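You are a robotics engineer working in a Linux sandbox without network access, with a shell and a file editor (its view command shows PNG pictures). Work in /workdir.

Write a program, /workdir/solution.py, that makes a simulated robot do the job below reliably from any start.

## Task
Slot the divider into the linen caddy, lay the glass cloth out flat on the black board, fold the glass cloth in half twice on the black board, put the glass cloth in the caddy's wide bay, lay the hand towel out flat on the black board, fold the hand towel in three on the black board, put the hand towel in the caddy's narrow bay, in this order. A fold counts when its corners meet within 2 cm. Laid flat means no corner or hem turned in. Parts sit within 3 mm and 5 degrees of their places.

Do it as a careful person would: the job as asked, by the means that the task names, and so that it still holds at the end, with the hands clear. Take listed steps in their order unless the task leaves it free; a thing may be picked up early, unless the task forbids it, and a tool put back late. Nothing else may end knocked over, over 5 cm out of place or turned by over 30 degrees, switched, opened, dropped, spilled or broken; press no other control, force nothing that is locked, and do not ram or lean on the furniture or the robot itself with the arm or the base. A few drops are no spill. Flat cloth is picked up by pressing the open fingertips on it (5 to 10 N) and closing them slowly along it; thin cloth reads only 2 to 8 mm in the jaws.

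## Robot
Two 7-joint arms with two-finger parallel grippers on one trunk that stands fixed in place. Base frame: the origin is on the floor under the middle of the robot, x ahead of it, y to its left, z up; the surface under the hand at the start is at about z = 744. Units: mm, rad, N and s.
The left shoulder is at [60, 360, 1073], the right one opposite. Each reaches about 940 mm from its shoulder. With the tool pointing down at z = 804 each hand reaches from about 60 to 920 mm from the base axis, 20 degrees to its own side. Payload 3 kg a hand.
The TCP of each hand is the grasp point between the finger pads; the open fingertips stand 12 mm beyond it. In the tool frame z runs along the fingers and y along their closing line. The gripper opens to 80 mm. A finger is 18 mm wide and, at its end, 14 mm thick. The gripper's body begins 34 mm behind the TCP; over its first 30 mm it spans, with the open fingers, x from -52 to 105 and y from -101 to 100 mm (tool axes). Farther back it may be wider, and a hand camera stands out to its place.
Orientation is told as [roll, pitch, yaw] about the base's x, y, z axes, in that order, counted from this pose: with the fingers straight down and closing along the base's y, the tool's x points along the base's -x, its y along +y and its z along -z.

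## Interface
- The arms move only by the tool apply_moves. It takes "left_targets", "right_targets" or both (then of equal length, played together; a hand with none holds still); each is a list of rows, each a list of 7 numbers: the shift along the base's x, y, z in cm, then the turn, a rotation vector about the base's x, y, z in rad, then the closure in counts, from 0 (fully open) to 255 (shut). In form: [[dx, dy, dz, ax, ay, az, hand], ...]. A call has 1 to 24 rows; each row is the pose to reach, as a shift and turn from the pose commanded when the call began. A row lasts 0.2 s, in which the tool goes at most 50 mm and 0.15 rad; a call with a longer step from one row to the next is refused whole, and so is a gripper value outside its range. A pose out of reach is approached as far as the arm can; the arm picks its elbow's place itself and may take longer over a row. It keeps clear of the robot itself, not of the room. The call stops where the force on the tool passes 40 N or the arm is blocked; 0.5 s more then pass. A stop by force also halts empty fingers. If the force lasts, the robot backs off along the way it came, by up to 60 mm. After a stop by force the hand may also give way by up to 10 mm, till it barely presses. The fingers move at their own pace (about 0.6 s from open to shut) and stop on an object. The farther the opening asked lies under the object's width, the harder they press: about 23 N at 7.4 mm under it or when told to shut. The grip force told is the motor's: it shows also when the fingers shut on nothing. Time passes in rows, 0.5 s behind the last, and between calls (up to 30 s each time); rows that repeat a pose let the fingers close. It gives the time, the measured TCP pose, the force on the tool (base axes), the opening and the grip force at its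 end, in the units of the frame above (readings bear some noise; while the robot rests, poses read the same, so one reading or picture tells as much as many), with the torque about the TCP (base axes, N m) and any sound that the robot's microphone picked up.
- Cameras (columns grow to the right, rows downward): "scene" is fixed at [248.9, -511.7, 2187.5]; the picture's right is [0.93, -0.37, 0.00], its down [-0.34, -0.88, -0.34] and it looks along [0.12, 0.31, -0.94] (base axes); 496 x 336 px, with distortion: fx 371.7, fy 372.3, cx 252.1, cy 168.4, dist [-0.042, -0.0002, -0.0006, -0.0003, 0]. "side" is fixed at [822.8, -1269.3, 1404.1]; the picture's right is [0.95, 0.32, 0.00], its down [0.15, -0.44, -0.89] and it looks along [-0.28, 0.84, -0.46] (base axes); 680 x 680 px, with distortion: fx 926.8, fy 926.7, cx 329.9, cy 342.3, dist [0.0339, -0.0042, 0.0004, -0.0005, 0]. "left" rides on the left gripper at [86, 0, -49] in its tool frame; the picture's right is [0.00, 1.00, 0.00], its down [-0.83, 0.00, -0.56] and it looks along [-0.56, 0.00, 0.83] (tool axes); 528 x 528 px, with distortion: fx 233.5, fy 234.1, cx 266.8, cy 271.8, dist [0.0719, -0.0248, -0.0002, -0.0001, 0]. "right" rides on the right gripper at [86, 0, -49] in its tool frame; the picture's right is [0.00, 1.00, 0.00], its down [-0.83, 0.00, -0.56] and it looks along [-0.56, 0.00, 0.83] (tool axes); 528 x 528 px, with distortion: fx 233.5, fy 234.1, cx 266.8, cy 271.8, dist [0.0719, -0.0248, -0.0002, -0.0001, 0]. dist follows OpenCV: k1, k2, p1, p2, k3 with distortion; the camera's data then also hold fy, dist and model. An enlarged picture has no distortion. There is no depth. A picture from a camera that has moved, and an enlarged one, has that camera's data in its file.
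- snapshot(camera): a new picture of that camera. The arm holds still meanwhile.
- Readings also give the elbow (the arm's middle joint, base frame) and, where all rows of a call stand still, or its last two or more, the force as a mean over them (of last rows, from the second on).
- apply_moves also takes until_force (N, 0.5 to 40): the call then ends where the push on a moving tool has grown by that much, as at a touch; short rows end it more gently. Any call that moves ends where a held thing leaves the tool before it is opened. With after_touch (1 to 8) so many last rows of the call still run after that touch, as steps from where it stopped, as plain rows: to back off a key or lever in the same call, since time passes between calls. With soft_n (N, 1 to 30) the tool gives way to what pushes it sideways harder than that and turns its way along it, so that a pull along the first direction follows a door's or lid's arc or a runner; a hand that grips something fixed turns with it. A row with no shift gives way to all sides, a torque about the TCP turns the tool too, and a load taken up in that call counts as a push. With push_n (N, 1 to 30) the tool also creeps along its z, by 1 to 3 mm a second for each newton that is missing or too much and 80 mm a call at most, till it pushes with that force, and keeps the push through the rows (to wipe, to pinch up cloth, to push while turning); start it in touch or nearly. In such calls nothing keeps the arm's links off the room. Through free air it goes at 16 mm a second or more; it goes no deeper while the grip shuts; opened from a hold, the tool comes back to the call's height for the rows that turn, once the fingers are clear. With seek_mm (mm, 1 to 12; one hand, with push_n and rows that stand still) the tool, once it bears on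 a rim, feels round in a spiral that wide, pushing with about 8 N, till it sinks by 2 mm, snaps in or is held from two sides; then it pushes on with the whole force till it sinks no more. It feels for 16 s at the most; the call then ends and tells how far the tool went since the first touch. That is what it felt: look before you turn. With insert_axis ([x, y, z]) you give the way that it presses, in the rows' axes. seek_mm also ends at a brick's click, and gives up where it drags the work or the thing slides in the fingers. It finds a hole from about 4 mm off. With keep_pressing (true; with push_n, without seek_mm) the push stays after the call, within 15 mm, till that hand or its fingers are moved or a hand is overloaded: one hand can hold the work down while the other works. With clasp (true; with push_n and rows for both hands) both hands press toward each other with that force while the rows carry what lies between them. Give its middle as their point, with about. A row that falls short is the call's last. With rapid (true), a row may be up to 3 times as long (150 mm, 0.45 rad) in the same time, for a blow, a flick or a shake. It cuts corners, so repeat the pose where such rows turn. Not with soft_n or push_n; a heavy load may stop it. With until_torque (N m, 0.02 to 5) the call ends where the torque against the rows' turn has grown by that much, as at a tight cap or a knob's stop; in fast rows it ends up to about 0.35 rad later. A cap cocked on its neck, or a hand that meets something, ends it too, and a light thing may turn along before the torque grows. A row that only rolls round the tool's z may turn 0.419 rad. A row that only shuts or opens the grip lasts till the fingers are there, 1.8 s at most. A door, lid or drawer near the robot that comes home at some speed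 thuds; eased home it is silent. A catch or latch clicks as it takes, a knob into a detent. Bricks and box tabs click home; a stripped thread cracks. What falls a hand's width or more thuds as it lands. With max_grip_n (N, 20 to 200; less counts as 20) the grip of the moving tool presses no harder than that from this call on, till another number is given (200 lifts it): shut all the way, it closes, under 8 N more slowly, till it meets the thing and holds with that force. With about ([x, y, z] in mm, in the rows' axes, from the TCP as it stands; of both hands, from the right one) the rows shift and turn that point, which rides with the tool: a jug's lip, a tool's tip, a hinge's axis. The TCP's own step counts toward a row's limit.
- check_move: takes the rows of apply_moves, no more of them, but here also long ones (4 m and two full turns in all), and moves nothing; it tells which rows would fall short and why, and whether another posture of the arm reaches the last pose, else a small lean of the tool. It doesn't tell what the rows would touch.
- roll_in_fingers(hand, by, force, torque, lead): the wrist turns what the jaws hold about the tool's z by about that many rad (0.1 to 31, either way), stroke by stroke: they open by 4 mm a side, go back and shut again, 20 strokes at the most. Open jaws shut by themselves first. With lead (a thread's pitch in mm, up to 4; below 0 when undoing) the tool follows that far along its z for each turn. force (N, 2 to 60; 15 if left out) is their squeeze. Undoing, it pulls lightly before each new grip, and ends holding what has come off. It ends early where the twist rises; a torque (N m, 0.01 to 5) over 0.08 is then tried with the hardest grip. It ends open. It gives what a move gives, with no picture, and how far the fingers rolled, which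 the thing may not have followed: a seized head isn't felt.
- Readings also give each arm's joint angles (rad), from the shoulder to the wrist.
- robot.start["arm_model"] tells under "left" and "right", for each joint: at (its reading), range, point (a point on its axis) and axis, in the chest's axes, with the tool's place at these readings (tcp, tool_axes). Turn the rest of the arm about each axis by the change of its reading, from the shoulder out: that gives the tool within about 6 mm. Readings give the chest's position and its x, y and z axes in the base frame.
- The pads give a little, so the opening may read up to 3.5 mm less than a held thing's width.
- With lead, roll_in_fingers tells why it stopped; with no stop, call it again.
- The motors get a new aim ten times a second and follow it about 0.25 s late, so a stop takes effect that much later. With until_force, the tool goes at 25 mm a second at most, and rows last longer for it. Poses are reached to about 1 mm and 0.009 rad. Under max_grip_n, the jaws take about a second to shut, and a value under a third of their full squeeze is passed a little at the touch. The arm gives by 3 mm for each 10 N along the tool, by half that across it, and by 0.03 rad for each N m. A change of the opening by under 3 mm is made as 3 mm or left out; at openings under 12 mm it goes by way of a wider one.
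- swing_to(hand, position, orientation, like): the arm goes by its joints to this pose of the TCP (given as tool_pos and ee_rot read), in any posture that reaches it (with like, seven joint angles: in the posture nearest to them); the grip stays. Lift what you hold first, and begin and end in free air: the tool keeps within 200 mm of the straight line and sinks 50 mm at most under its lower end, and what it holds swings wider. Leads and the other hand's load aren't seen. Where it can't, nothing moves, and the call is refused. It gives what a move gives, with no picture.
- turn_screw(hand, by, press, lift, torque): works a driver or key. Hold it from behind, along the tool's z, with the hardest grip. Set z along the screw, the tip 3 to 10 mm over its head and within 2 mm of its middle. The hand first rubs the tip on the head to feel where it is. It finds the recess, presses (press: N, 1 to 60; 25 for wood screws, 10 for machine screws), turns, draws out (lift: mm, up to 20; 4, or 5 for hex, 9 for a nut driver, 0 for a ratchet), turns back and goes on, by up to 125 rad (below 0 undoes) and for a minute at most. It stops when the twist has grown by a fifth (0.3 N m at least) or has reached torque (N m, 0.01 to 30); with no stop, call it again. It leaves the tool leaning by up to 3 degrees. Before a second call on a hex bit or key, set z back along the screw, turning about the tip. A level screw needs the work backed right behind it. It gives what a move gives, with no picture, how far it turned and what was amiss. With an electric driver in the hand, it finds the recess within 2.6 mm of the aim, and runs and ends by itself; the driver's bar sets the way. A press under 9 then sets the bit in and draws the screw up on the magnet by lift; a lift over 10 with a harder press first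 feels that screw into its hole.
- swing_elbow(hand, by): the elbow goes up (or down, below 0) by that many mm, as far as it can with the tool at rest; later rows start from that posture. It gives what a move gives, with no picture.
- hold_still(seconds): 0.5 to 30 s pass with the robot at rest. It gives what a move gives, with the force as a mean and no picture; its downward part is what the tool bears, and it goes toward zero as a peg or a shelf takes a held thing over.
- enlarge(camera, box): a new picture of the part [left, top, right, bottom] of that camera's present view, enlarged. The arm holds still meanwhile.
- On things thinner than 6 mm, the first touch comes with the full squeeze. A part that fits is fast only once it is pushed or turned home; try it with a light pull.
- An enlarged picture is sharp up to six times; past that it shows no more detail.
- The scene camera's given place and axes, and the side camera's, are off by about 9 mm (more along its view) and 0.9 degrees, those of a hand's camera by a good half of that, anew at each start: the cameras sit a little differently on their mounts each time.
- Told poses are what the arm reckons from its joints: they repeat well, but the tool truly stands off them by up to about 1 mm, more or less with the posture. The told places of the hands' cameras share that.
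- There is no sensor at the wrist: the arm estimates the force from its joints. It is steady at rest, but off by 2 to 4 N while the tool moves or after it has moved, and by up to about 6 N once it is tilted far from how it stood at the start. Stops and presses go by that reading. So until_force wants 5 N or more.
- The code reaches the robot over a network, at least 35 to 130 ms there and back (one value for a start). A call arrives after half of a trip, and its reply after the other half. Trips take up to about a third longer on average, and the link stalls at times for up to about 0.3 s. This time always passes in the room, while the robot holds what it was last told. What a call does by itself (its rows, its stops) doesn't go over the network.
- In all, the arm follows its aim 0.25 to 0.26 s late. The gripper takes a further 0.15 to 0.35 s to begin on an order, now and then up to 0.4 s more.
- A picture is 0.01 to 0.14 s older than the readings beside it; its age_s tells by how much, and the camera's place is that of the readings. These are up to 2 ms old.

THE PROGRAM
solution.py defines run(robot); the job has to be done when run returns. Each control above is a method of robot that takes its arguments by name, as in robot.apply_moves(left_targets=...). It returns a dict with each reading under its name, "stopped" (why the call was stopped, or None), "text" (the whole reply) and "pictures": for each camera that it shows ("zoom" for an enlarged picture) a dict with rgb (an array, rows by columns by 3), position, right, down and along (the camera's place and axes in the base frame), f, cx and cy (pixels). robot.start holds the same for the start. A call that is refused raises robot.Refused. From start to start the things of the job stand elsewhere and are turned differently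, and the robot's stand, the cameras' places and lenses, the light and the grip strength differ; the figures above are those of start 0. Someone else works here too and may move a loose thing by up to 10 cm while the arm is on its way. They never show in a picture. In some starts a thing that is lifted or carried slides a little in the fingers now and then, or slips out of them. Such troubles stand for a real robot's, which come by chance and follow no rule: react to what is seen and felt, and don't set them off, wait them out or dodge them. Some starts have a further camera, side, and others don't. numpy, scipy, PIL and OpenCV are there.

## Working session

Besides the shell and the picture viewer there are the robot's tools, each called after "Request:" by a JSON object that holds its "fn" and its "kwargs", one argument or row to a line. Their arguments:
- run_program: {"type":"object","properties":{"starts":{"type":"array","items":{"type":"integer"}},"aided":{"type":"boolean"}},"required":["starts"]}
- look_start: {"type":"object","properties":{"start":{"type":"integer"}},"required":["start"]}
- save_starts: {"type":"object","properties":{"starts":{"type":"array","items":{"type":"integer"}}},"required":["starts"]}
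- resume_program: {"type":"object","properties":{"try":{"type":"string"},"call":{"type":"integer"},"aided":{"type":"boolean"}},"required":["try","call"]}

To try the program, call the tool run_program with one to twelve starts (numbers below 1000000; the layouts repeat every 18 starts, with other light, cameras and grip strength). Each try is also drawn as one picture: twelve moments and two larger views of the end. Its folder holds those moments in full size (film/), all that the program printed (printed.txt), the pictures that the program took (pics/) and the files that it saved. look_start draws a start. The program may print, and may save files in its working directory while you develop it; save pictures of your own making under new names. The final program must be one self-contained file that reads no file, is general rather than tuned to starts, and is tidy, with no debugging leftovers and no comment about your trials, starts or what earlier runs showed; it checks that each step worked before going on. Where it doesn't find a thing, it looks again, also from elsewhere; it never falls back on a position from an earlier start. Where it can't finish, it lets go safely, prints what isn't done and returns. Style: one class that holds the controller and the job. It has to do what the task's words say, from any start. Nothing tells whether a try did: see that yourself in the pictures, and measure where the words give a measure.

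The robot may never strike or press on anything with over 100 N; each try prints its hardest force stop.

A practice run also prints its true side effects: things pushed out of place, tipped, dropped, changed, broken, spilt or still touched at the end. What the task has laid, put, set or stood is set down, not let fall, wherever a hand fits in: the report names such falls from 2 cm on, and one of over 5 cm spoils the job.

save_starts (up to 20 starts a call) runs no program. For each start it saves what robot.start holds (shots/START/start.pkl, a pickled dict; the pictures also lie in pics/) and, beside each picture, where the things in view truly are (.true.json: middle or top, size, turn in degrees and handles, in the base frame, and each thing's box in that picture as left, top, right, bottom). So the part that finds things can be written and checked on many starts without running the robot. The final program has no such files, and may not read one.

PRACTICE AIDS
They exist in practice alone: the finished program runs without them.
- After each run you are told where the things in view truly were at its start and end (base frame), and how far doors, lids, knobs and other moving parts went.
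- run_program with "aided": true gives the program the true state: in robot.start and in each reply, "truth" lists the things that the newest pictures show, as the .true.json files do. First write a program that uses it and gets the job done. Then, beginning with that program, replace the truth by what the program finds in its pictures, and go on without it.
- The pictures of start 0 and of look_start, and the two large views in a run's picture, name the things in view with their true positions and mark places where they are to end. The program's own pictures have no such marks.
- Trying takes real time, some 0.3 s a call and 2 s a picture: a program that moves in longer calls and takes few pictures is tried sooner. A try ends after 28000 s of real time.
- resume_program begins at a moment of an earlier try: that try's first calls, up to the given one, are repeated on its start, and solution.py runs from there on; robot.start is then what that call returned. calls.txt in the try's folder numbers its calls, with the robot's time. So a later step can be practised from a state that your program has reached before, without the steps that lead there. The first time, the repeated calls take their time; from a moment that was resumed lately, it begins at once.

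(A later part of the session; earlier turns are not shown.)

```bash
cd /workdir; cat src/f_spread.py src/g_fold.py
```

```text
    # ------------------------------------------------------------------ spreading

    def room(self, xy, overhang=25.0):
        """How far points are from the caddy, the other cloth and from hanging too far over the table's edge."""
        gaps = [overhang - self.table.outside(xy), self.caddy.outside(xy)]
        return np.min(gaps + [self.heap.outside(xy)] if self.heap else gaps, axis=0)

    def strain(self, hand, xy):
        """How far points on the table lie outside the ring in which a hand works upright."""
        span = np.linalg.norm(xy - self.shoulder[hand][:2], axis=-1)
        return np.maximum(span - 760, 0) + np.maximum(305 - span, 0)

    def pair_strain(self, left, right):
        """The same for both hands at once, and how far each is in the way of the other's arm."""
        total = 0.0
        for hand, own, other in (("left", left, right), ("right", right, left)):
            arm = own - self.shoulder[hand][:2]
            wrist = own - 220 * arm / np.linalg.norm(arm, axis=-1, keepdims=True)
            total += self.strain(hand, own) + 0.5 * np.maximum(190 - np.linalg.norm(other - wrist, axis=-1), 0)
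        return total

    def plan_place(self, depth, width, final):
        """Where to lay a sheet: its first side leads away from the robot, and each hand reaches its two corners.

        A final place has to be on the board; at any other, one of the sheet's ends should suit both hands.
        """
        ticks = np.linspace(-1, 1, 41) * (100 if final else 200)
        middles = self.board.world(np.stack(np.meshgrid(ticks, ticks), -1).reshape(-1, 1, 2))
        best = None
        for turned in np.arange(-14, 17) * 0.05:
            sheet = Frame(np.zeros(2), self.board.yaw + turned, np.array([depth, width]))
            corners = middles + sheet.corners()
            grips = middles + sheet._replace(size=sheet.size - (16, 2 * HEM_INSET)).corners()
            rim = np.concatenate([corners, (corners + np.roll(corners, 1, axis=1)) / 2], axis=1)
            overhang = self.board.outside(corners)
            room = np.concatenate([self.room(rim), self.room(corners[:, ::3] - 60 * sheet.axes[0], np.inf) + 30], axis=1)
            strain = np.concatenate([self.strain("right", grips[:, :2]), self.strain("left", grips[:, 2:])], axis=1)
            cost = ((strain ** 2).sum(axis=1) / 80 + 0.3 * np.maximum(60 - room, 0).max(axis=1)
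                    + 0.03 * np.linalg.norm(middles[:, 0] - self.board.middle, axis=1))
            if final:
                cost += (0.02 * np.maximum(overhang + 35, 0) ** 2 + 10 * np.maximum(overhang + 18, 0)).sum(axis=1)
                cost += 30 * abs(turned - 0.05) + 3 * np.maximum(np.abs(self.board.local(corners[:, ::3])[..., 1]) - 175, 0).sum(axis=1)
            else:
                cost += 0.002 * (np.maximum(overhang + 25, 0) ** 2).sum(axis=1) + 2 * np.maximum(50 - room, 0).sum(axis=1)
                cost += np.min([self.pair_strain(grips[:, a], grips[:, a ^ 1]) for a in range(4)], axis=0) + 8 * abs(turned)
            if best is None or cost.min() < best[0]:
                best = cost.min(), sheet._replace(middle=middles[np.argmin(cost), 0])
        return best[1]

    def plan_trail(self, hand, length):
        """Where one hand starts and ends drawing the cloth out, so that each end comes to lie by one hand."""
        ticks = np.arange(-300, 301, 20.0)
        middles = self.board.world(np.stack(np.meshgrid(ticks, ticks), -1).reshape(-1, 1, 2))
        best = None
        for turned in np.arange(0, 8) * 0.1:
            way = SIDE[hand] * normal_of(heading(self.board.yaw + turned))
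            line = middles + np.linspace(-length / 2, length / 2, 7)[:, None] * way
            start = line[:, 0] - 70 * way
            cost = (self.strain(hand, line[:, -1]) + self.strain(OTHER[hand], line[:, 0])
                    + 3 * np.maximum(np.linalg.norm(start - self.shoulder[hand][:2], axis=1) - 840, 0)
                    + np.maximum(150 - self.room(line), 0).sum(axis=1) / 2 + np.maximum(50 - self.room(start), 0)
                    + 0.2 * np.linalg.norm(middles[:, 0] - self.board.middle, axis=1) + 20 * turned)
            k = np.argmin(cost)
            if best is None or cost[k] < best[0]:
                best = cost[k], start[k], line[k, -1]
        return best[1:]

    def set_down(self, hands, away=(0.0, 0.0)):
        """Let go; what still hangs from the hands is first taken over the board and lowered onto it."""
        if any(self.holds(h) and self.tcp(h)[2] > BOARD_Z + 80 for h in hands):
            shift = at_height(self.board.middle - np.mean([self.tcp(h)[:2] for h in hands], axis=0), 0.0)
            self.move([{h: Pose(self.tcp(h) + shift) for h in hands},
                       {h: Pose(at_height(self.tcp(h) + shift, RIM_Z - 10)) for h in hands}], 35.0)
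        self.let_go(hands, away)

    def trail(self, cloth, hand):
        """Lift the cloth by the tip that a hand holds and draw it out, so that a corner trails; returns where to."""
        length = np.hypot(cloth.long, cloth.short) - 20
        start, end = self.plan_trail(hand, length)
        top, pose = BOARD_Z + length + 20, self.pose(hand)
        twist = np.clip(pose.yaw - self.bearing(hand, pose.at), -1.2, 1.2)
        points = [at_height(0.8 * pose.at[:2] + 0.2 * start, top - 100), at_height(start, top), at_height(start, top - 40),
                  at_height(end + 0.15 * (start - end), BOARD_Z + 70), at_height(end, BOARD_Z + 22)]
        self.move([{hand: Pose(at, self.bearing(hand, at) + twist)} for at in points], 42.0)
        self.set_down([hand], 15 * unit(end - start))
        return end + unit(start - end) * length / 2

    def fetch(self, cloth, outline):
        """Take a cloth out of the caddy by the part that is farthest from its edges and the walls; returns where to."""
        hand, ring = self.hand_for(self.caddy.middle), outline.points.astype(np.float32)
        spots = [bay.world(np.array(share) * (bay.size / 2 - (75, 25))) for bay in map(self.bay, (GLASS_CLOTH, HAND_TOWEL))
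                 for share in product(np.linspace(-1, 1, 7), repeat=2)]
        nips = {hand: Nip(max(spots, key=lambda xy: cv2.pointPolygonTest(ring, xy.tolist(), True)), self.caddy.axes[0], 70.0)}
        for _, poses in sorted(self.pinch_stances(nips, 10.0), key=lambda option: option[0])[:1]:
            if not self.travel(self.over(nips, poses, 90)) and self.pinch(nips, poses, 40.0, 160 * UP):
                return self.trail(cloth, hand)
        return outline.middle

    def plan_single(self, cloth, outline, tips):
        """How one hand best takes the tip that is likeliest a corner: the tip, its nip and the pose."""
        options = [((0.4 + tip.square + 0.5 * (tip.angle < 1.3) + 0.003 * np.linalg.norm(tip.at - outline.middle))
                    * np.exp(-0.3 * tip.misses - 0.25 * cost - 0.03 * abs(poses[hand].yaw - self.bearing(hand, tip.at))
                             - 0.002 * self.strain(hand, self.board.middle)), [tip], {hand: nip}, poses)
                   for tip in tips for nip in self.nips(cloth, outline, tip) for hand in HANDS
                   for cost, poses in self.pinch_stances({hand: nip}, cloth.layer)]
        if not options:
            raise Trouble("no part of the %s can be pinched" % cloth.name)
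        return max(options, key=lambda option: option[0])[1:]

    def held_stance(self, points, yaws):
        """A stance for hands that hold cloth, with yaws as near to the wanted ones as the wrists allow."""
        twists = {h: SIDE[h] * (yaws[h] - self.bearing(h, points[h])) for h in points}
        return self.stance(points, {h: yaws[h] + SIDE[h] * (np.clip(twists[h], YAW_RANGE[0] + 0.05, YAW_RANGE[1] - 0.05) - twists[h])
                                    for h in points})

    def plan_hang(self, poses, stretch, place, thickness):
        """The stages from two pinches up till the cloth hangs free, those that lay it on a place, and their cost.

        It is laid away from the robot, and dragged a little as it touches, which turns its lowest hem out.
        """
        first = {h: fingertips(poses[h])[:2] for h in HANDS}
        centre, across = (first["left"] + first["right"]) / 2, first["left"] - first["right"]
        swing = wrap(place.yaw + np.pi / 2 - angle_of(across))
        drop, end = place.size[0] - HEM_LIP, place.size[0] / 2 - HEM_LIP
        low = HEM_FOOT + 0.7 * thickness

        def stage(middle, z, share=1.0):
            half = (np.linalg.norm(across) + share * stretch) / 2 * heading(angle_of(across) + share * swing)
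            return self.held_stance({h: at_height(middle + SIDE[h] * half, BOARD_Z + z) for h in HANDS},
                                    {h: poses[h].yaw + share * swing for h in HANDS})

        for drag in (100.0, 75.0, 50.0, 30.0, 10.0):
            touch = end - drop - drag - 10
            start = place.world([(touch - 25, SIDE[h] * place.size[1] / 2) for h in HANDS])
            if (start[:, 0].min() > 215 and all(np.linalg.norm(xy - self.shoulder[h][:2]) > 240 for h, xy in zip(HANDS, start))
                    and stage(start.mean(axis=0), drop + 30) and stage(place.world((touch, 0)), drop)):
                break
        up = [stage(centre + share * (start.mean(axis=0) - centre), rise * (drop + 30), share)
              for share, rise in ((0.0, 0.25), (0.15, 0.65), (0.4, 0.9), (0.7, 1.0), (1.0, 1.0))]
        down = [stage(place.world((x, 0)), z)
                for x, z in ((touch, drop), (touch + 45 + drag, drop - 45), (end - 40, low + 28), (end, low))]
        if not all(up + down):
            return None, None, np.inf
        wrung = max(abs(poses[h].yaw + swing - last[h].yaw) for h in HANDS for last in down)
        return up, down, 1.5 * wrung + 0.3 * abs(swing) + (100 - drag) / 200

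    def plan_pair(self, cloth, outline, tips, length, place):
        """How to hang the cloth by two tips that are at most a length apart, and lay it on a place; or None."""
        choices = []
        for left, right in (tips, tips[::-1]):
            across = unit(left.at - right.at)
            if abs(wrap(angle_of(across) - np.pi / 2)) < 2.0:
                choices += [({"left": a, "right": b}, across) for a in self.nips(cloth, outline, left, -across)
                            for b in self.nips(cloth, outline, right, across)]
        slack = np.clip(length - np.linalg.norm(tips[0].at - tips[1].at), 0, 15)
        best = None
        for nips, across in sorted(choices, key=lambda choice: sum(nip.cost for nip in choice[0].values())):
            if best and sum(nip.cost for nip in nips.values()) > best.cost - 0.3:
                break
            gathered = sum(0.3 * nip.opening * abs(nip.closing @ across) for nip in nips.values())
            for cost, poses in self.pinch_stances(nips, cloth.layer):
                if best is None or cost < best.cost:
                    up, down, awkward = self.plan_hang(poses, slack - gathered, place, cloth.layer)
                    cost += awkward + max(60 - self.arm_gap(poses), 0) / 40
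                    if up and (best is None or cost < best.cost):
                        best = Hang(cost, tips, nips, poses, up, down, place)
        return best

    def hang_out(self, cloth, plan):
        """Lift the cloth by what the two hands hold and lay it down; returns where it is then."""
        self.move(plan.up)
        if all(map(self.holds, HANDS)):
            self.dbg("taut")
            self.move(plan.down, 34.0)
        holding = [h for h in HANDS if self.holds(h)]
        if len(holding) == 1 and self.tcp(holding[0])[2] > TRAVEL_Z:
            self.move([{OTHER[holding[0]]: self.rest_pose(OTHER[holding[0]])}])
            return self.trail(cloth, holding[0])
        way, self.held = plan.place.axes[0], list(plan.place.corners()[1:3])
        where = (self.tcp("left") + self.tcp("right"))[:2] / 2 - 0.45 * plan.place.size[0] * way
        self.log("laid", plan.place, [(self.width(h), np.linalg.norm(self.pose(h).lean)) for h in HANDS])
        by_hem = all(abs(self.axes(h)[:2, 1] @ way) > 0.85 and self.width(h) < 2 * cloth.layer for h in HANDS)
        if self.tcp("left")[2] < RIM_Z and by_hem:
            self.lay_hem(way, (12.0, 4.0), 19.0, (33.0, 12.0))
        else:
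            self.move([self.shifted(HANDS, at_height(10 * way, -10))])
            self.set_down(HANDS, 12 * way)
        return where if holding else None

    def flat_corners(self, cloth, outline):
        """The cloth's corners if it lies flat with all its corners and hems out, else None."""
        corners, blunt = outline.corners(self.board.yaw)
        sides = side_lengths(corners)
        errors = sides - np.roll([cloth.long, cloth.short] * 2, int(sides[0] < sides[1]))
        skew = np.linalg.norm(corners[0] - corners[2]) - np.linalg.norm(corners[1] - corners[3])
        self.log("flat?", errors, skew, blunt, outline.strays(corners), outline.area / cloth.long / cloth.short, self.board.outside(outline.points).max())
        if (-16 < errors.min() and errors.max() < 18 and abs(skew) < 20 and blunt < 7 and outline.strays(corners) < 18
                and outline.area > 0.95 * cloth.long * cloth.short):
            return corners
        return None

    def likely_hems(self, cloth, outline, tips):
        """Pairs of tips that a whole, uncovered hem seems to join: (likelihood, the two tips, the hem's length)."""
        oblong = outline.area > 0.72 * cloth.long * cloth.short

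        def corner_like(tip):
            least = 0.6 if tip.angle < 1.4 else 0.35 if tip.angle < 1.8 else 0.25 if oblong else 0.08
            return (least + (1 - least) * tip.square) * np.exp(-0.3 * tip.misses)

        for one, two in combinations(tips, 2):
            for length in (cloth.short, cloth.long):
                error = np.linalg.norm(one.at - two.at) - length
                leeway = 20 if error > 0 else 14 + 24 * (2 - one.square - two.square)
                odds = corner_like(one) * corner_like(two) * np.exp(-(error / leeway) ** 2)
                if odds > 0.02:
                    shown = trace_edge(outline.view, one.at, two.at, BOARD_Z + cloth.layer, 8)[1]
                    odds *= np.exp(-np.sum(~shown) / 6)
                    if odds > (0.02 if oblong else 0.1):
                        yield odds, (one, two), length

    def best_hang(self, cloth, outline, pairs):
        """The most promising way to hang the cloth, of pairs as likely_hems gives them; or None."""
        places, best = {}, (0.0, None)
        for odds, tips, length in sorted(pairs, key=lambda pair: -pair[0]):
            if odds > best[0]:
                if length not in places:
                    places[length] = self.plan_place(cloth.long if length == cloth.short else cloth.short, min(length, cloth.long + 50),
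                                                     length == cloth.short)
                plan = self.plan_pair(cloth, outline, tips, length, places[length])
                self.log("option", odds, [t.at for t in tips], length, plan and plan.cost)
                if plan and odds * np.exp(-0.15 * plan.cost) > best[0]:
                    best = odds * np.exp(-0.15 * plan.cost), plan
        return best[1]

    def spread(self, cloth, near=None):
        """Lay a cloth out flat on the board, where it can be folded; returns its outline and the first fold.

        A heap is drawn out by one tip and then stretched between its two ends, which bares a hem. Hung by the
        corners of a bare hem, the cloth falls open; the last time, that is a short hem.
        """
        shunned, trailed, most_open, stalled = [], False, 0.0, 0
        for attempt in range(self.tries):
            outline = self.find_cloth(cloth, near)
            corners = self.flat_corners(cloth, outline)
            tips = [tip._replace(misses=count_near(shunned, tip.at)) for tip in outline.tips() if self.caddy.outside(tip.at) > 15]
            if not tips or self.caddy.outside(outline.middle) < 0:
                near, trailed, most_open = self.fetch(cloth, outline), True, 0.0
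                continue
            self.dbg("look", outline=outline.points, tips=[(t.at, unit(t.edges[0] + t.edges[1]), t.square) for t in tips], cloth=cloth.name)
            if corners is not None and self.board.outside(outline.points).max() < 0:
                plan = self.plan_fold(cloth, np.roll(corners, np.argmax(side_lengths(corners)), axis=0), 2)
                self.log("first fold", plan and plan.cost)
                if plan:
                    return outline, plan
            share = outline.area / (cloth.long * cloth.short)
            stalled = 0 if share > min(1.05 * most_open, 0.8) else stalled + 1
            most_open = max(most_open, share)
            pairs = [(odds * 0.5 ** ((length == cloth.long) + sum(count_near(self.held, tip.at) for tip in pair)), pair, length)
                     for odds, pair, length in self.likely_hems(cloth, outline, tips) if stalled < 2]
            if trailed:
                ends = sorted(combinations(tips, 2), key=lambda p: -np.linalg.norm(p[0].at - p[1].at) - 25 * (p[0].square + p[1].square))
                pairs += [(odds, pair, np.hypot(cloth.long, cloth.short)) for odds, pair in zip((0.2, 0.12), ends)]
            hang = self.best_hang(cloth, outline, pairs)
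            tried, nips, poses = hang[1:4] if hang else self.plan_single(cloth, outline, tips)
            self.dbg("pair", nips={h: tuple(n) for h, n in nips.items()})
            if self.travel(self.over(nips, poses, 70)) or not self.pinch(nips, poses, 4.0 if share > 0.7 else 9.0,
                                                                         (30 if hang else 100) * UP):
                shunned, near = shunned + [tip.at for tip in tried], outline.middle
            elif hang:
                shunned, near, trailed = [], self.hang_out(cloth, hang), False
            else:
                shunned, self.held, near, trailed, most_open = [], [], self.trail(cloth, *nips), True, 0.0
        raise Trouble("the %s would not lie flat" % cloth.name)

    # ------------------------------------------------------------------ folding

    def measure(self, cloth, frame, layers):
        """The outline and the corners of a folded cloth that should have the size of a footprint and lie about there."""
        outline = self.find_cloth(cloth, frame.middle, 380.0, layers)
        corners, blunt = outline.corners(frame.yaw)
        errors = side_lengths(corners) - np.tile(frame.size, 2)
        self.dbg("measured", outline=outline.points, layers=layers, size=frame.size, errors=errors, blunt=blunt, strays=outline.strays(corners), corners=corners.round().tolist())
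        if np.abs(errors * (2, 1, 2, 1)).max() > self.leeway or outline.strays(corners) > self.leeway * 0.4:
            raise Trouble("the %s isn't folded true" % cloth.name)
        return outline, corners

    def approach(self, cloth, outline, plan, wary):
        """Take the hands over their nips; if wary, False where the cloth no longer lies within its outline."""
        if self.travel(self.over(plan.nips, plan.poses, 135)):
            return False
        shown = np.concatenate([outline.edges_shown(self.picture(hand), cloth) for hand in plan.nips])
        self.dbg("pair", shown=np.mean(shown), count=len(shown), nips={h: tuple(n) for h, n in plan.nips.items()})
        return not wary or np.sum(~shown) <= 0.2 * len(shown)

    def shove(self, cloth, frame, layers, toward, plan_next, bar=np.inf):
        """Slide a folded cloth toward a place, as far as the board goes and turned as best suits the next step.

        Returns its new footprint; None, with nothing moved, if the next step wouldn't cost less than a bar there.
        """
        best = bar, None
        for swing in sorted(np.arange(6, -7, -1) * 0.29, key=abs):
            goal = Frame(self.board.middle, frame.yaw + swing, frame.size)
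            room = self.board.size / 2 - 32 - np.abs(self.board.local(goal.corners())).max(axis=0)
            if 0.2 * abs(swing) < best[0] and room.min() >= 0:
                goal = goal._replace(middle=self.board.world(np.clip(self.board.local(toward), -room, room)))
                plans = [plan_next(goal._replace(yaw=goal.yaw + play)) for play in (-0.12, 0.12)]
                cost = 0.2 * abs(swing) + max(plan.cost if plan else np.inf for plan in plans)
                best = (cost, goal) if cost < best[0] - 0.05 else best
        if best[1]:
            self.slide(frame, best[1], layers * cloth.layer / 2)
        elif bar == np.inf:
            raise Trouble("the %s can't be brought within reach" % cloth.name)
        return best[1]

    def arch_stages(self, arch):
        """The stages over the fold, halfway down, just short of the goals, and on them; None for one out of reach."""
        for back, up, tilt in ((0.95 * arch.rise, 0.92 * arch.rise, arch.peek), (0.45 * arch.rise, 0.6 * arch.rise, arch.peek),
                               (14.0, 14.0, arch.peek), (0.0, 0.0, 0.0)):
            points = {h: goal + at_height(-back * arch.way, up) for h, goal in arch.goals.items()}
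            yield self.stance(points, arch.yaws, lean=lean_toward(tilt * arch.way))

    def fold_options(self, cloth, near, far, insets, layers, pull):
        """The ways to carry two corners, one for each hand, over toward two others so that so many layers result.

        As it is lifted, the cloth is pulled back by a distance, which may bring the far corners within reach.
        """
        held, short_of = layers // 2, (cloth.long / 3 + 3) * (cloth.layers - layers == 1)
        span, across = np.mean([far[h] - near[h] for h in HANDS], axis=0), unit(near["left"] - near["right"])
        way, length = unit(span), np.linalg.norm(span)
        far = {h: far[h] - max(pull, PINCH_DRAW) * way for h in HANDS}
        after = Frame.around([at - back * way for at in far.values() for back in (0, (length + short_of) / 2)], angle_of(way))
        if pull and self.board.outside(after.corners()[::3]).max() > max(*self.board.outside(list(near.values())), -10):
            return
        nips = {h: Nip.at_edge(near[h] - SIDE[h] * insets[h] * across, way, *((cloth.bite, cloth.layer), DOUBLE_NIP)[held - 1])
                for h in HANDS}
        z, rise = BOARD_Z + loft(cloth, layers) + HEM_FOOT, (length - short_of) / 2 - HEM_LIP
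        runs = {h: (far[h] - nips[h].at) @ way - short_of - cloth.throws[layers > 2] for h in HANDS}
        goals = {h: at_height(nips[h].at + runs[h] * way - SIDE[h] * HEM_SLACK * across, z) for h in HANDS}
        lifts = (34.0, BOARD_Z + 48), (0.45 * rise - pull / 1.2 if pull else 0.7 * rise, z + 0.85 * rise)
        for cost, poses in self.pinch_stances(nips, held * cloth.layer):
            yaws = {h: poses[h].yaw for h in HANDS}
            arch = Arch(goals, way, rise, yaws, 0.3 * (short_of > 0))
            beyond = self.stance({h: goals[h] + at_height(60 * way, -8.0) for h in HANDS}, yaws)
            up = beyond and [self.stance({h: at_height(nips[h].at + ahead * way, height) for h in HANDS}, yaws) for ahead, height in lifts]
            if beyond and all(up) and all(self.arch_stages(arch)):
                cost += sum(0.2 * SIDE[h] * heading(yaws[h]) @ across + 0.2 + 2 * np.linalg.norm(beyond[h].lean) for h in HANDS)
                cost += pull / 200 + max(60 - min(self.arm_gap(poses), self.arm_gap(beyond)), 0) / 40
                yield Fold(cost, near, nips, poses, up, arch, far, after, layers)

    def plan_fold(self, cloth, corners, layers):
        """The best fold into so many layers across the side between the first two corners; None if there is none.

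        Before a fold into four layers that side is the crease. A fold into three carries the second corner toward
        the first; any other may go either way.
        """
        insets = np.repeat((CREASE_INSET, HEM_INSET + 3) if layers == 4 else (HEM_INSET, HEM_INSET), 2)
        ends, options = [[1, 2], [2, 1]] + [[0, 3], [3, 0]] * (layers != 3), []
        for end, pull in product(np.array(ends), (0.0, 60.0, 120.0, 180.0) if layers == 2 else (0.0,)):
            if abs(wrap(angle_of(corners[end[0]] - corners[end[1]]) - 1.25)) < 1.7:
                near, far, inset = (dict(zip(HANDS, pair)) for pair in (corners[end], corners[end ^ 1], insets[end]))
                options += self.fold_options(cloth, near, far, inset, layers, pull)
        return min(options, key=lambda plan: plan.cost, default=None)

    def stays_behind(self, hand, cloth, plan):
        """Whether a hand that has lifted a corner still sees cloth where that lay."""
        view, inward = self.picture(hand), unit(plan.near[OTHER[hand]] - plan.near[hand])
        patch = plan.near[hand] + np.arange(-2.0, 12.0)[:, None, None] * plan.arch.way + np.arange(4.0, 22.0)[:, None] * inward
        there, beside = (cloth_shade(view.colours(patch - aside * inward, BOARD_Z), cloth) for aside in (0.0, 38.0))
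        self.dbg("behind", hand=hand, shade=np.percentile(there - np.median(beside), [10, 40, 60, 90]).round(2).tolist(), w=self.width(hand), f=self.state[hand + "_finger_force"])
        return np.mean(there > np.median(beside) + 0.4) > 0.4

    def take_corners(self, cloth, plan):
        """Pinch two corners with all their layers and lift them a little; False if they lie on the board again."""
        if not self.pinch(plan.nips, plan.poses, 4.0, at_height(8 * plan.arch.way, 25)):
            return False
        self.move(plan.up[:1], 24.0)
        if all(map(self.holds, HANDS)) and not (plan.layers == 4 and any(self.stays_behind(h, cloth, plan) for h in HANDS)):
            return True
        self.put_back(plan.nips, plan.poses)
        return False

    def corner_shift(self, hand, cloth, expected, way, across):
        """How far from where it is expected a hand's camera sees a corner, ahead and to the left; nan if unseen."""
        view = self.picture(hand)
        view.last_row = 0.3
        return corner_seen(view, cloth, self.board, expected, np.array([way, SIDE[hand] * across])) * (1, SIDE[hand])

    def fold(self, cloth, outline, plan, wary):
        """Carry two corners over, steering by the two that stay; False if it hasn't taken them up."""
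        if not (self.approach(cloth, outline, plan, wary) and self.take_corners(cloth, plan)):
            return False
        arch, way = plan.arch, plan.arch.way
        across = normal_of(way) * np.sign(normal_of(way) @ (plan.far["left"] - plan.far["right"]))
        offsets = {h: at_height(plan.far[h], outline.z) - arch.goals[h] for h in HANDS}
        stages = list(self.arch_stages(arch))
        for look in range(4):
            self.move(stages[1:3] if look else [plan.up[1], stages[0]], 24.0)
            seen = np.array([self.corner_shift(h, cloth, arch.goals[h] + offsets[h], way, across) for h in HANDS])
            self.dbg("fold top", seen=seen.tolist())
            ahead, aside = np.nan_to_num(np.where(np.isnan(seen), seen[::-1], seen)).T
            arch = arch._replace(goals={h: arch.goals[h] + at_height(ahead[k] * way + aside.mean() * across, 0.0)
                                        for k, h in enumerate(HANDS)})
            stages = [new or old for new, old in zip(self.arch_stages(arch), stages)]
            if look and ahead.max() < 10:
                break
        self.move(stages[3:], 15.0)
        self.dbg("fold down", way=way, w=[self.width(h) for h in HANDS])
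        self.lay_hem(way, (19.0, 8.0), 40.0, (56.0, 8.0))
        self.held = list(plan.after.corners()[::3]) * 3
        return True

    def fold_again(self, cloth, sheet):
        """Make the second fold of a cloth that lies about a footprint, its hems ahead.

        Returns the packet's footprint, with its first side leading to an end that has only hems.
        """
        for attempt in range(8):
            outline, corners = self.measure(cloth, sheet, 2)
            sheet = Frame.through(corners)._replace(size=sheet.size)
            corners = np.roll(corners, int(cloth is GLASS_CLOTH), axis=0)
            plan = self.plan_fold(cloth, corners, cloth.layers) if self.board.outside(corners).max() < -10 else None
            self.log("second fold", plan and plan.cost)
            lying, bar = Frame.through(corners), plan.cost - (2.0 if attempt or cloth is HAND_TOWEL else 0.1) if plan else np.inf
            goal = self.shove(cloth, lying, 2, BETWEEN_HANDS, lambda frame: self.plan_fold(cloth, frame.corners(), cloth.layers), bar)
            if goal:
                sheet = Frame(goal.middle, sheet.yaw + goal.yaw - lying.yaw, sheet.size)
            elif self.fold(cloth, outline, plan, attempt % 3 < 2):
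                return plan.after.facing(sheet.yaw + np.pi / 2 * (cloth is HAND_TOWEL))
        raise Trouble("the %s can't be taken up for its second fold" % cloth.name)
```

```bash
cd /workdir; cat src/h_stow.py src/i_job.py src/dev.py src/b2_cloth.py; cat exp/e21.py; sed -n 100,112p src/c_motion.py
```

```text
    # ------------------------------------------------------------------ stowing

    def bay(self, cloth):
        """The floor of the wide bay for the glass cloth, of the narrow one for the towel."""
        side = np.sign(self.slot) * (-1 if cloth is GLASS_CLOTH else 1)
        inner = CADDY_SIZE / 2 - CADDY_WALL
        near, far = self.slot + side * DIVIDER_SIZE[1] / 2, side * inner[1]
        return Frame(self.caddy.world((0, (near + far) / 2)), self.caddy.yaw, np.array([2 * inner[0], abs(far - near)]))

    def laying_stages(self, hand, cloth, length, way, yaw):
        """The stages that lay a hanging packet along its bay, in about a direction; None if they are out of reach."""
        bay = self.bay(cloth).facing(angle_of(way))
        yaw, drop = yaw + wrap(bay.yaw - angle_of(way)), length - RIDGE + 10
        end = min(length / 2, bay.size[0] / 2 - 39)
        foot, low = end - drop - 10, cloth.layers * cloth.layer
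        path = (foot, drop + 90), (foot, drop + 8), (foot + 55, drop - 25), (end - 20, low + 28), (end, low)
        stages = [self.stance({hand: at_height(bay.world((x, 0)), CADDY_FLOOR_Z + z)}, {hand: yaw}) for x, z in path]
        return stages if all(stages) else None

    def plan_carry(self, cloth, packet, bite=RIDGE):
        """How to take a folded cloth by an end that has only hems and lay it in its bay; None if it can't be done."""
        hand, length, options = self.hand_for(self.caddy.middle), packet.size[0], []
        thickness = 0.7 * cloth.layers * cloth.layer
        for held in [packet] + [packet.facing(packet.yaw + np.pi)] * (cloth is HAND_TOWEL):
            nips = {hand: Nip.at_edge(held.world((length / 2, 0)), -held.axes[0], bite, thickness, 8.0)}
            for cost, poses in self.pinch_stances(nips, thickness):
                up = [self.stance({hand: at_height(held.world((x, 0)), z)}, {hand: poses[hand].yaw}) for x, z in
                      ((length / 2 - 17, BOARD_Z + 10), (length / 2 - 87, BOARD_Z + 110), (-0.25 * length, RIM_Z + length - 20))]
                for way, laps in product(np.outer((1, -1), self.caddy.axes[0]), (-1, 0, 1)):
                    swing = wrap(angle_of(way) - held.yaw) + 2 * np.pi * laps
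                    down = abs(swing) < 4 and all(up) and self.laying_stages(hand, cloth, length, way, poses[hand].yaw + swing)
                    if down:
                        leans = sum(np.linalg.norm(stage[hand].lean) for stage in up + down + down[-1:] * 3)
                        options.append(Carry(cost + 0.15 * abs(swing) + leans / 2, held, nips, poses, up, way, poses[hand].yaw + swing))
        return min(options, key=lambda plan: plan.cost, default=None)

    def take_packet(self, cloth, plan):
        """Pinch up a packet's end and lift it; False, with the packet lying as before, if too little is held."""
        (hand,), out = plan.nips, plan.packet.axes[0]
        if not self.pinch(plan.nips, plan.poses, 7.0, at_height(-16 * out, 50)):
            return False
        self.dbg("peeled", w=self.width(hand))
        if self.width(hand) > 0.5 * cloth.layers * cloth.layer:
            return True
        self.move(plan.up[:1], 20.0)
        self.open_ridge(hand, out)
        return False

    def open_ridge(self, hand, way):
        """Let go of a ridge at a packet's end: the finger at the hems stays, and the other draws the cloth back flat."""
        self.grip([hand], [0.0] * 3, push_n=3.0)
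        pose, width = self.pose(hand), self.width(hand)
        self.dbg("carry", z=fingertips(pose)[2], f=self.force(hand))
        stages = [{hand: pose._replace(at=pose.at - at_height(gap / 2 * way, 0.5), opening=min(width + gap, 80.0))}
                  for gap in np.linspace(10, RIDGE, 7)]
        self.move(stages[:1] * 2)
        self.move(stages[1:])
        self.dbg("carry", z=fingertips(pose)[2], f=self.force(hand))
        self.move([self.shifted([hand], 100 * UP)])

    def lay_packet(self, cloth, plan):
        """Carry the packet over its bay, follow the caddy if that has been moved, and lay the packet down."""
        (hand,), length = plan.nips, plan.packet.size[0]
        stages = self.laying_stages(hand, cloth, length, plan.way, plan.yaw)
        self.move(plan.up[1:], 30.0)
        for _ in range(3):
            self.move(stages[:1], 30.0)
            if not self.holds(hand):
                raise Trouble("the %s has slipped" % cloth.name)
            view = self.picture(hand)
            caddy, support = fit_box(view, self.caddy, (110.0, 40.0, 10.0, 4.0), CADDY_LOOKS)
            self.dbg("carry", w=self.width(hand), shift=caddy.middle - self.caddy.middle, support=support.tolist())
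            if support.max(axis=1).min() < 8 or np.abs(caddy.corners() - self.caddy.corners()).max() < 9:
                break
            self.caddy = caddy
            stages = self.laying_stages(hand, cloth, length, plan.way, plan.yaw) or stages
        self.go(stages[1:], 20.0)
        self.open_ridge(hand, plan.way)

    def check_stowed(self, cloth, packet):
        """Make sure that the packet lies within its bay and has kept its shape."""
        self.find_caddy()
        bay = self.bay(cloth)
        outline = Outline.find(self.look_along(self.hand_for(bay.middle), bay), cloth, self.table, self.caddy, cloth.layers)
        self.dbg("stowed", over=outline and bay.outside(outline.points).max(), size=outline and Frame.around(outline.points, bay.yaw).size, was=packet.size, area=outline and outline.area / packet.size.prod())
        if outline is None or bay.outside(outline.points).max() > 16 or not 0.85 < outline.area / packet.size.prod() < 1.2:
            raise Trouble("the %s doesn't lie folded in its bay" % cloth.name)

    def stow(self, cloth, packet):
        """Put a folded cloth into its bay; how much of its end is taken changes from one try to the next."""
        size = packet.size
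        for attempt, more in enumerate((2, 10, 6) * 3):
            self.find_caddy()
            outline, corners = self.measure(cloth, packet._replace(size=size).facing(packet.yaw + np.pi / 2), cloth.layers)
            packet = Frame.through(corners).facing(packet.yaw)
            plan = self.plan_carry(cloth, packet, RIDGE + more)
            if plan is None or self.board.outside(corners).max() > -5:
                toward = self.board.world(np.clip(self.board.local(self.caddy.middle), (0, -60), 60))
                packet = self.shove(cloth, packet, cloth.layers, toward, lambda goal: self.plan_carry(cloth, goal))
            elif self.approach(cloth, outline, plan, attempt % 3 < 2) and self.take_packet(cloth, plan):
                self.lay_packet(cloth, plan)
                return self.check_stowed(cloth, packet)
        raise Trouble("the folded %s can't be taken up whole" % cloth.name)

    # ------------------------------------------------------------------ the job

    def release(self):
        """Park the empty hands, and set down whatever the others still hold."""
        holding = list(filter(self.holds, HANDS))
        for hand in set(HANDS).difference(holding):
            if self.tcp(hand)[2] < TRAVEL_Z:
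                self.let_go([hand])
            if holding:
                self.move([{hand: self.rest_pose(hand)}])
        if holding:
            self.set_down(holding)

    def put_away(self, cloth, done):
        """Spread, fold and stow a cloth, beginning anew if a step has gone wrong; done counts the steps that hold."""
        near, before = None, len(done)
        for attempt in range(self.rounds):
            del done[before:]
            self.arm_room = ARM_GAP
            try:
                outline, first = self.spread(cloth, near)
                done.append("spread")
                near = outline.middle
                if self.fold(cloth, outline, first, attempt % 3 < 2):
                    packet = self.fold_again(cloth, first.after)
                    done.append("folded")
                    self.stow(cloth, packet)
                    done.append("stowed")
                    return
            except (Trouble, self.robot.Refused) as trouble:
                self.log("TROUBLE", trouble)
                near = None
                self.release()
        raise Trouble("the %s has been tried %d times" % (cloth.name, attempt + 1))

    def work(self):
        done = []
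        try:
            self.find_workplace()
            self.fit_divider()
            done.append("fitted")
            for cloth in (GLASS_CLOTH, HAND_TOWEL):
                self.heap = None
                self.put_away(cloth, done)
            self.travel({})
        except (Trouble, self.robot.Refused) as trouble:
            print("Stopped because %s. Not done: %s." % (trouble, "; ".join(STEPS[len(done):])))
            self.release()
            self.travel({})

import time, pickle, traceback, json
SX=[565.0,598.6,427.3,406.1,672.8,473.4,507.5,462.2,483.9,519.6,600.4,652.7,624.2,567.9,403.9,617.8,408.6,547.0]
np.set_printoptions(precision=1,suppress=True,linewidth=200)
CAP=[1e9]
class Spy:
    def __init__(s,robot):
        s.r=robot;s.start=robot.start;s.Refused=robot.Refused;s.truth={};s.n=0;s.t0=time.time();s.t=robot.start.get('time_s',0);s.f=open('log.txt','w');s.g=open('texts.txt','w');s.last=robot.start;s.note(robot.start)
    def note(s,o):
        for x in o.get('truth') or []: s.truth[x['name']]=x
        if 'time_s' in o: s.t=o['time_s'];s.last=o
    def log(s,*a): print('[%d %.0f|%.0f]'%(s.n,s.t,time.time()-s.t0),*a,file=s.f,flush=True)
    def __getattr__(s,name):
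        def call(**kw):
            if time.time()-s.t0>CAP[0]: raise TimeoutError
            o=getattr(s.r,name)(**kw);s.n+=1;s.note(o)
            print('#',s.n,name,{k:(v if 'targets' not in k else (len(v),np.round(v[-1],2).tolist())) for k,v in kw.items()},'\n',o['text'],file=s.g,flush=True)
            for n in('glass cloth','hand towel'):
                if n in s.truth: print('T',n,s.truth[n]['own_corners'],file=s.g,flush=True)
            if o.get('stopped'): s.log('STOPPED',o['stopped'])
            for c,p in (o.get('pictures') or {}).items():
                q=dict(p);q['rgb']=cv2.imencode('.png',p['rgb'][:,:,::-1])[1]
                pickle.dump(dict(pic=q,cam=kw.get('camera'),truth=s.truth,state={k:v for k,v in s.last.items() if k not in('pictures','truth','text','arm_model')},extra=s.extra()),open('p%04d.pkl'%s.n,'wb'))
            return o
        return call
class Dev(LinenJob):
    def __init__(s,robot):
        spy=Spy(robot);spy.extra=lambda:{k:(tuple(v) if isinstance(v,tuple) else v) for k,v in vars(s).items() if k in('mount','board','caddy','table','slot','tint','heap')}
        if 'arm_model' not in robot.start:
            spy.start=dict(robot.hold_still(seconds=.5));spy.note(spy.start);spy.start['arm_model']={h:{'point':[[60,360*SIDE[h],0]]} for h in HANDS}
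        super().__init__(spy);s.log=spy.log;s.T=spy.truth
        s.k=int(np.argmin(np.abs(np.array(SX)-spy.start['left_tool_pos'][0])))
    fine=False;more=1.;tries=7;rounds=3;leeway=40;cur='glass cloth';sidepics=()
    def dbg(s,tag,**kw):
        if tag in('tilted','opened','stroked'):
            if not s.fine:return
            s.robot.snapshot(camera='left')
        t=s.T.get(s.cur)
        s.log('DBG',tag,{k:(round(v,2) if isinstance(v,float) else v) for k,v in kw.items() if k not in('outline','tips','nips','cloth','corners')},*( (np.array(t['own_corners']).astype(int).tolist(),t['lies_open']) if t else ()))
        pickle.dump(dict(tag=tag,n=s.robot.n,truth=t,**kw),open('d%04d_%s.pkl'%(s.robot.n,tag.replace(' ','_')),'wb'))
        if tag in s.sidepics:
            hs=[h for h in HANDS if s.opening[h]==0] or HANDS;c=np.mean([s.tcp(h) for h in hs],0)
            s.zoom(c-[0,0,(c[2]-BOARD_Z)/4],max(130,.6*(c[2]-BOARD_Z),np.linalg.norm(s.tcp(hs[0])-c)+50))
    def put_away(s,c,d): s.cur=c.name;return super().put_away(c,d)
    def restore(s):
        for k,v in CTX.items():
            if isinstance(v,tuple): v=Frame(np.array(v[0]),v[1],np.array(v[2]))
            elif isinstance(v,dict): v={a:np.array(b) for a,b in v.items()}
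            setattr(s,k,v)
        s.tint=s.tint or {c:np.ones(3) for c in('left','right','scene')};s.slot=s.slot or 23.
        for h in HANDS:
            s.opening[h]=0. if s.width(h)<16 else s.width(h)
    def zoom(s,at,r=110,cam='side'):
        try:
            if not hasattr(s,'sv'): s.sv=View(s.robot.snapshot(camera=cam)['pictures'][cam])
            s.enlarged(cam,s.sv,np.array([at[:2],at[:2]]),np.array([at[2]-r*.6,at[2]+r*.3]),r)
        except Exception: pass
    def jaws(s,hs=HANDS,r=95):
        for h in hs: s.robot.enlarge(camera=h,box=[264-r,375-r,264+r,375+r])
    def own(s,n): return np.array(s.T[n]['own_corners'])
def run(robot):
    j=Exp(robot)
    try: j.main()
    except Exception: j.log('EXC',traceback.format_exc())
    j.log('END')
def _see(s,tag,pic=True):
    if not pic: s.robot.snapshot(camera='scene')
    else:
        hs=s.watch;c=np.mean([s.tcp(h) for h in hs],0);s.zoom(at_height(c,min(c[2],790)),70 if len(hs)==1 else np.linalg.norm(s.tcp(hs[0])-c)+30)
    s.dbg('see',what=tag,at=[fingertips(s.pose(h)).round() for h in HANDS])
Dev.see=_see;Dev.watch=HANDS

def prism_mask(view, frame, low, high):
    """The pixels that a box with this footprint covers."""
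    rim = np.vstack([points for _, _, points, _ in frame_sides(frame, 15.0, 0.0)])
    pixels = np.vstack([view.pixels(rim, z) for z in (low, high)])
    hull = cv2.convexHull(np.clip(pixels, -20000, 20000).round().astype(np.int32))
    return cv2.fillConvexPoly(np.zeros(view.size[::-1], np.uint8), hull, 1) > 0


def cloth_likeness(rgb, cloth):
    """For each pixel, above 0 where it has the cloth's colours; the table's green is taken to read 100."""
    red, green, blue = np.moveaxis(rgb, -1, 0)
    if cloth is HAND_TOWEL:
        return (blue - np.maximum(red, green)) / (blue + 12) - 0.2
    scarlet = (red - green - 2 * np.abs(green - blue)) / (red + 12)
    pale = np.minimum((red + green) / 200 - 0.92, 3 * (0.24 - np.ptp(rgb, axis=-1) / (rgb.max(axis=-1) + 1)))
    pale = np.minimum(pale, 3 * (0.12 - greenness(rgb)))
    return np.maximum(np.maximum(scarlet - 0.25, pale), np.minimum(red / 100 - 0.9, scarlet))


def cloth_shade(rgb, cloth):
    """A shade that drops sharply from the cloth to the board, in light and in shadow."""
    if cloth is HAND_TOWEL:
        return 1.5 * cloth_likeness(rgb, cloth)
    return np.log(rgb[..., 0] + 8) + 1.5 * np.maximum(redness(rgb) - 0.1, 0)


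def hem_seen(view, cloth, board, expected, outward, lines, reach=90.0):
    """How far beyond a point the cloth's outermost edge lies, on those of some lines beside it that show one."""
    ticks = np.arange(-reach, reach + 1)
    grid = expected[:2] + ticks[:, None, None] * outward + lines
    colours = cv2.blur(view.colours(grid, expected[2]), (3, 2))
    seen = view.shows(grid, expected[2]) & (board.outside(grid) < 18)
    shade = cloth_shade(colours, cloth)
    inner, outer = np.minimum(shade[2:-6], shade[:-8]), np.maximum(shade[6:-2], shade[8:])
    edges = (inner > np.maximum(outer + 0.17, 0)) & seen[:-8] & seen[8:] & ~is_green(colours[:-8])
    return [ticks[np.flatnonzero(line)[-1] + 2] for line in edges.T if line.any()]


def corner_seen(view, cloth, board, expected, ways):
    """How far a corner of the cloth lies from a point, in the two directions that lead out of the cloth; nan if unseen."""
    def edge(outward, along, lines):
        found = hem_seen(view, cloth, board, expected, outward, np.outer(lines, along))
        return np.median(found) if len(found) > 5 else np.nan

    ahead = edge(*ways, np.arange(-50.0, 0.0))
    return np.array([ahead, np.nan if np.isnan(ahead) else edge(*ways[::-1], ahead + np.arange(-20.0, -4.0))])


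def trace_edge(view, start, end, z, slack):
    """Follow the plainest edge that leads from within slack of one place to within slack of another.

    Returns its points, 3 mm apart, and for each whether an edge shows there.
    """
    along = unit(end - start)
    runs, offsets = np.arange(0, np.linalg.norm(end - start)), np.arange(-45.0, 46.0)
    grid = start + runs[:, None, None] * along + offsets[:, None] * normal_of(along)
    slope = np.abs(ndimage.gaussian_filter(np.log(view.colours(grid, z)[..., 2] + 8), (2.0, 1.0), order=(0, 1)))[::3]
    cost = -np.minimum(slope / 0.03, 1) - 0.3 * np.minimum(slope / 0.2, 1)
    cost[[0, -1]] += 1000 * (np.abs(offsets) > slack)
    total, steps = cost[0], []
    for row in cost[1:]:
        options = np.stack([np.r_[np.inf, total[:-1]] + 0.12, total, np.r_[total[1:], np.inf] + 0.12])
        steps.append(options.argmin(axis=0) - 1)
        total = options.min(axis=0) + row
    path = [int(np.argmin(total))]
    for step in steps[::-1]:
        path.append(path[-1] + step[path[-1]])
    cells = np.arange(len(path)), path[::-1]
    return grid[::3][cells], slope[cells] > 0.018


class Outline:
    """The outline of a lying cloth, anticlockwise in steps of 1 mm."""

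    def __init__(self, view, pixels, z, whole):
        points = view.on_level(pixels, z)
        area = cv2.contourArea(points.astype(np.float32), oriented=True)
        loop = np.vstack([points, points[:1]])[::1 if area > 0 else -1]
        run = np.concatenate([[0], np.cumsum(np.linalg.norm(np.diff(loop, axis=0), axis=1))])
        self.points = np.stack([np.interp(np.arange(0, run[-1]), run, loop[:, k]) for k in (0, 1)], -1)
        self.view, self.z, self.area, self.whole = view, z, abs(area), whole
        moments = cv2.moments(self.points.astype(np.float32))
        self.middle = np.array([moments["m10"], moments["m01"]]) / moments["m00"]

    @staticmethod
    def find(view, cloth, table, caddy, layers=1):
        """The cloth's outline on the table or in the caddy; None if the view doesn't show it."""
        likeness = cloth_likeness(cv2.GaussianBlur(view.rgb, (0, 0), 0.7), cloth)
        allowed = prism_mask(view, table._replace(size=table.size - 10), TABLE_Z, TABLE_Z)
        likeness -= 0.18 * (cloth is GLASS_CLOTH) * prism_mask(view, caddy._replace(size=caddy.size + 10), TABLE_Z, RIM_Z)
        height, width = allowed.shape
        last_row = min(view.centre[1] + view.last_row * view.focal[1], height)
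        allowed[int(last_row):] = False
        likeness = cv2.resize(np.where(allowed, likeness, -0.3).astype(np.float32), None, fx=2, fy=2)
        mask = largest(opened(ndimage.binary_fill_holes(closed(opened(likeness > 0, 1), 3)), 2))
        if mask.sum() < 300:
            return None
        contour = max(cv2.findContours(mask.astype(np.uint8), cv2.RETR_EXTERNAL, cv2.CHAIN_APPROX_NONE)[0], key=len)
        pixels = ndimage.gaussian_filter1d(contour[:, 0] / 2 - 0.25, 1.5, axis=0, mode="wrap")
        whole = bool(np.all((pixels > 2) & (pixels < (width - 3, last_row - 3))))
        outline = Outline(view, pixels, BOARD_Z + 0.85 * loft(cloth, layers), whole)
        return outline if outline.area > 5000 else None

    def edges_shown(self, view, cloth):
        """For each point of the outline that is in another view, whether the cloth ends near it there too."""
        along = np.roll(self.points, -8, axis=0) - np.roll(self.points, 8, axis=0)
        grid = self.points[:, None] + np.array([[0.7], [-0.7]]) * normal_of(along.T).T[:, None]
        colours = cv2.blur(view.colours(grid, self.z), (1, 9))
        inner, outer = cloth_shade(colours, cloth).T
        return ((inner > outer + 0.17) & ~is_green(colours[:, 0]))[view.shows(grid, self.z).all(axis=1)]

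    def edge(self, index, way, length):
        """The line that fits the outline on one side of a point: a point, its direction, the worst misfit."""
        part = self.points[(index + way * np.arange(length // 5, length)) % len(self.points)]
        middle = part.mean(axis=0)
        along = np.linalg.svd(part - middle, full_matrices=False)[2][0]
        along = along * np.sign(along @ (part[-1] - part[0]))
        return middle, along, float(np.abs((part - middle) @ normal_of(along)).max())

    def wedge(self, index, length):
        """The wedge of two lines at a point: its apex, directions, angle and how far the outline falls short of it."""
        (first, one, rough_one), (second, two, rough_two) = self.edge(index, -1, length), self.edge(index, 1, length)
        angle = float(np.arccos(np.clip(one @ two, -1, 1)))
        if not 0.7 < angle < 2.3:
            return self.points[index], (one, two), angle, np.inf
        apex = first + one * np.linalg.solve(np.array([one, -two]).T, second - first)[0]
        return apex, (one, two), angle, max(np.linalg.norm(self.points - apex, axis=1).min(), 1.5 * rough_one, 1.5 * rough_two)

    def tips(self):
        """The outline's points; an open corner is sharp and square, between straight hems."""
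        def bend(span):
            back, ahead = self.points - np.roll(self.points, span, 0), np.roll(self.points, -span, 0) - self.points
            return wrap(np.arctan2(*ahead.T[::-1]) - np.arctan2(*back.T[::-1]))

        sharp = bend(6) + bend(14) + bend(30)
        tips = []
        for index in np.flatnonzero((sharp == ndimage.maximum_filter1d(sharp, 51, mode="wrap")) & (sharp > 1.8)):
            apex, edges, angle, blunt = self.wedge(index, 28)
            wide = [unit(self.points[(index + way * 50) % len(self.points)] - self.points[index]) for way in (-1, 1)]
            spread = float(np.arccos(np.clip(wide[0] @ wide[1], -1, 1)))
            square = float(np.exp(-((angle - np.pi / 2) / 0.3) ** 2 - ((spread - np.pi / 2) / 0.3) ** 2
                                  - (max(blunt - 1.8, 0) / 1.5) ** 2))
            tips.append(Tip(apex, edges, spread, square) if square > 0.4 else Tip(self.points[index], wide, spread, square))
        return tips

    def span(self, xy, way, reach=60):
        """From where to where the cloth extends along a line through a point in it, over a finger's width."""
        offsets = self.points - xy
        along = (offsets @ way)[(np.abs(offsets @ normal_of(way)) < 10) & (np.abs(offsets @ way) < reach)]
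        if (along < 0).sum() < 16 or (along > 0).sum() < 16:
            return -reach, reach
        return along.min(), along.max()

    def corners(self, yaw):
        """The four corners of a roughly oblong cloth, in the order of a Frame's, and how blunt the worst is."""
        frame = Frame.around(self.points, yaw)
        corners, worst = [], 0.0
        for way in Frame(np.zeros(2), frame.yaw, np.ones(2)).corners():
            index = int(np.argmax(self.points @ way))
            apex = self.wedge(index, 55)[0]
            blunt = np.linalg.norm(self.points - apex, axis=1).min()
            corners.append(apex if blunt < 25 else self.points[index])
            worst = max(worst, blunt)
        return np.array(corners), float(worst)

    def strays(self, corners):
        """How far the outline strays from the straight lines between corners."""
        ring = corners.astype(np.float32)
        return max(abs(cv2.pointPolygonTest(ring, (float(x), float(y)), True)) for x, y in self.points[::4])


def side_lengths(corners):
    return np.linalg.norm(np.roll(corners, -1, axis=0) - corners, axis=1)
VAR=0
CAP[0]=4500
class Exp(Dev):
    sidepics=();tries=9;rounds=2;leeway=80
    def main(s):
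        s.work()
                wish = lean + lean_toward(splay * unit(points.get(OTHER[hand], point) - point))
                axis = lean_toward(heading(yaws[hand] if dips else self.bearing(hand, point)))
                poses[hand] = self.fitted(hand, point, yaws[hand], (wish @ axis) * axis + dips[hand] if dips else wish, axis)
                if poses[hand] is None:
                    return best
            spare = np.inf if len(poses) == 1 else self.arm_gap(poses) - self.arm_room
            if spare > max(30 - 100 * splay, 0):
                return poses
            best = best or (poses if spare > 0 else None)
        return best

    def arm_spheres(self, hand, pose):
        """Spheres (x, y, z, radius) that cover forearm, wrist, gripper and camera in a pose."""
```

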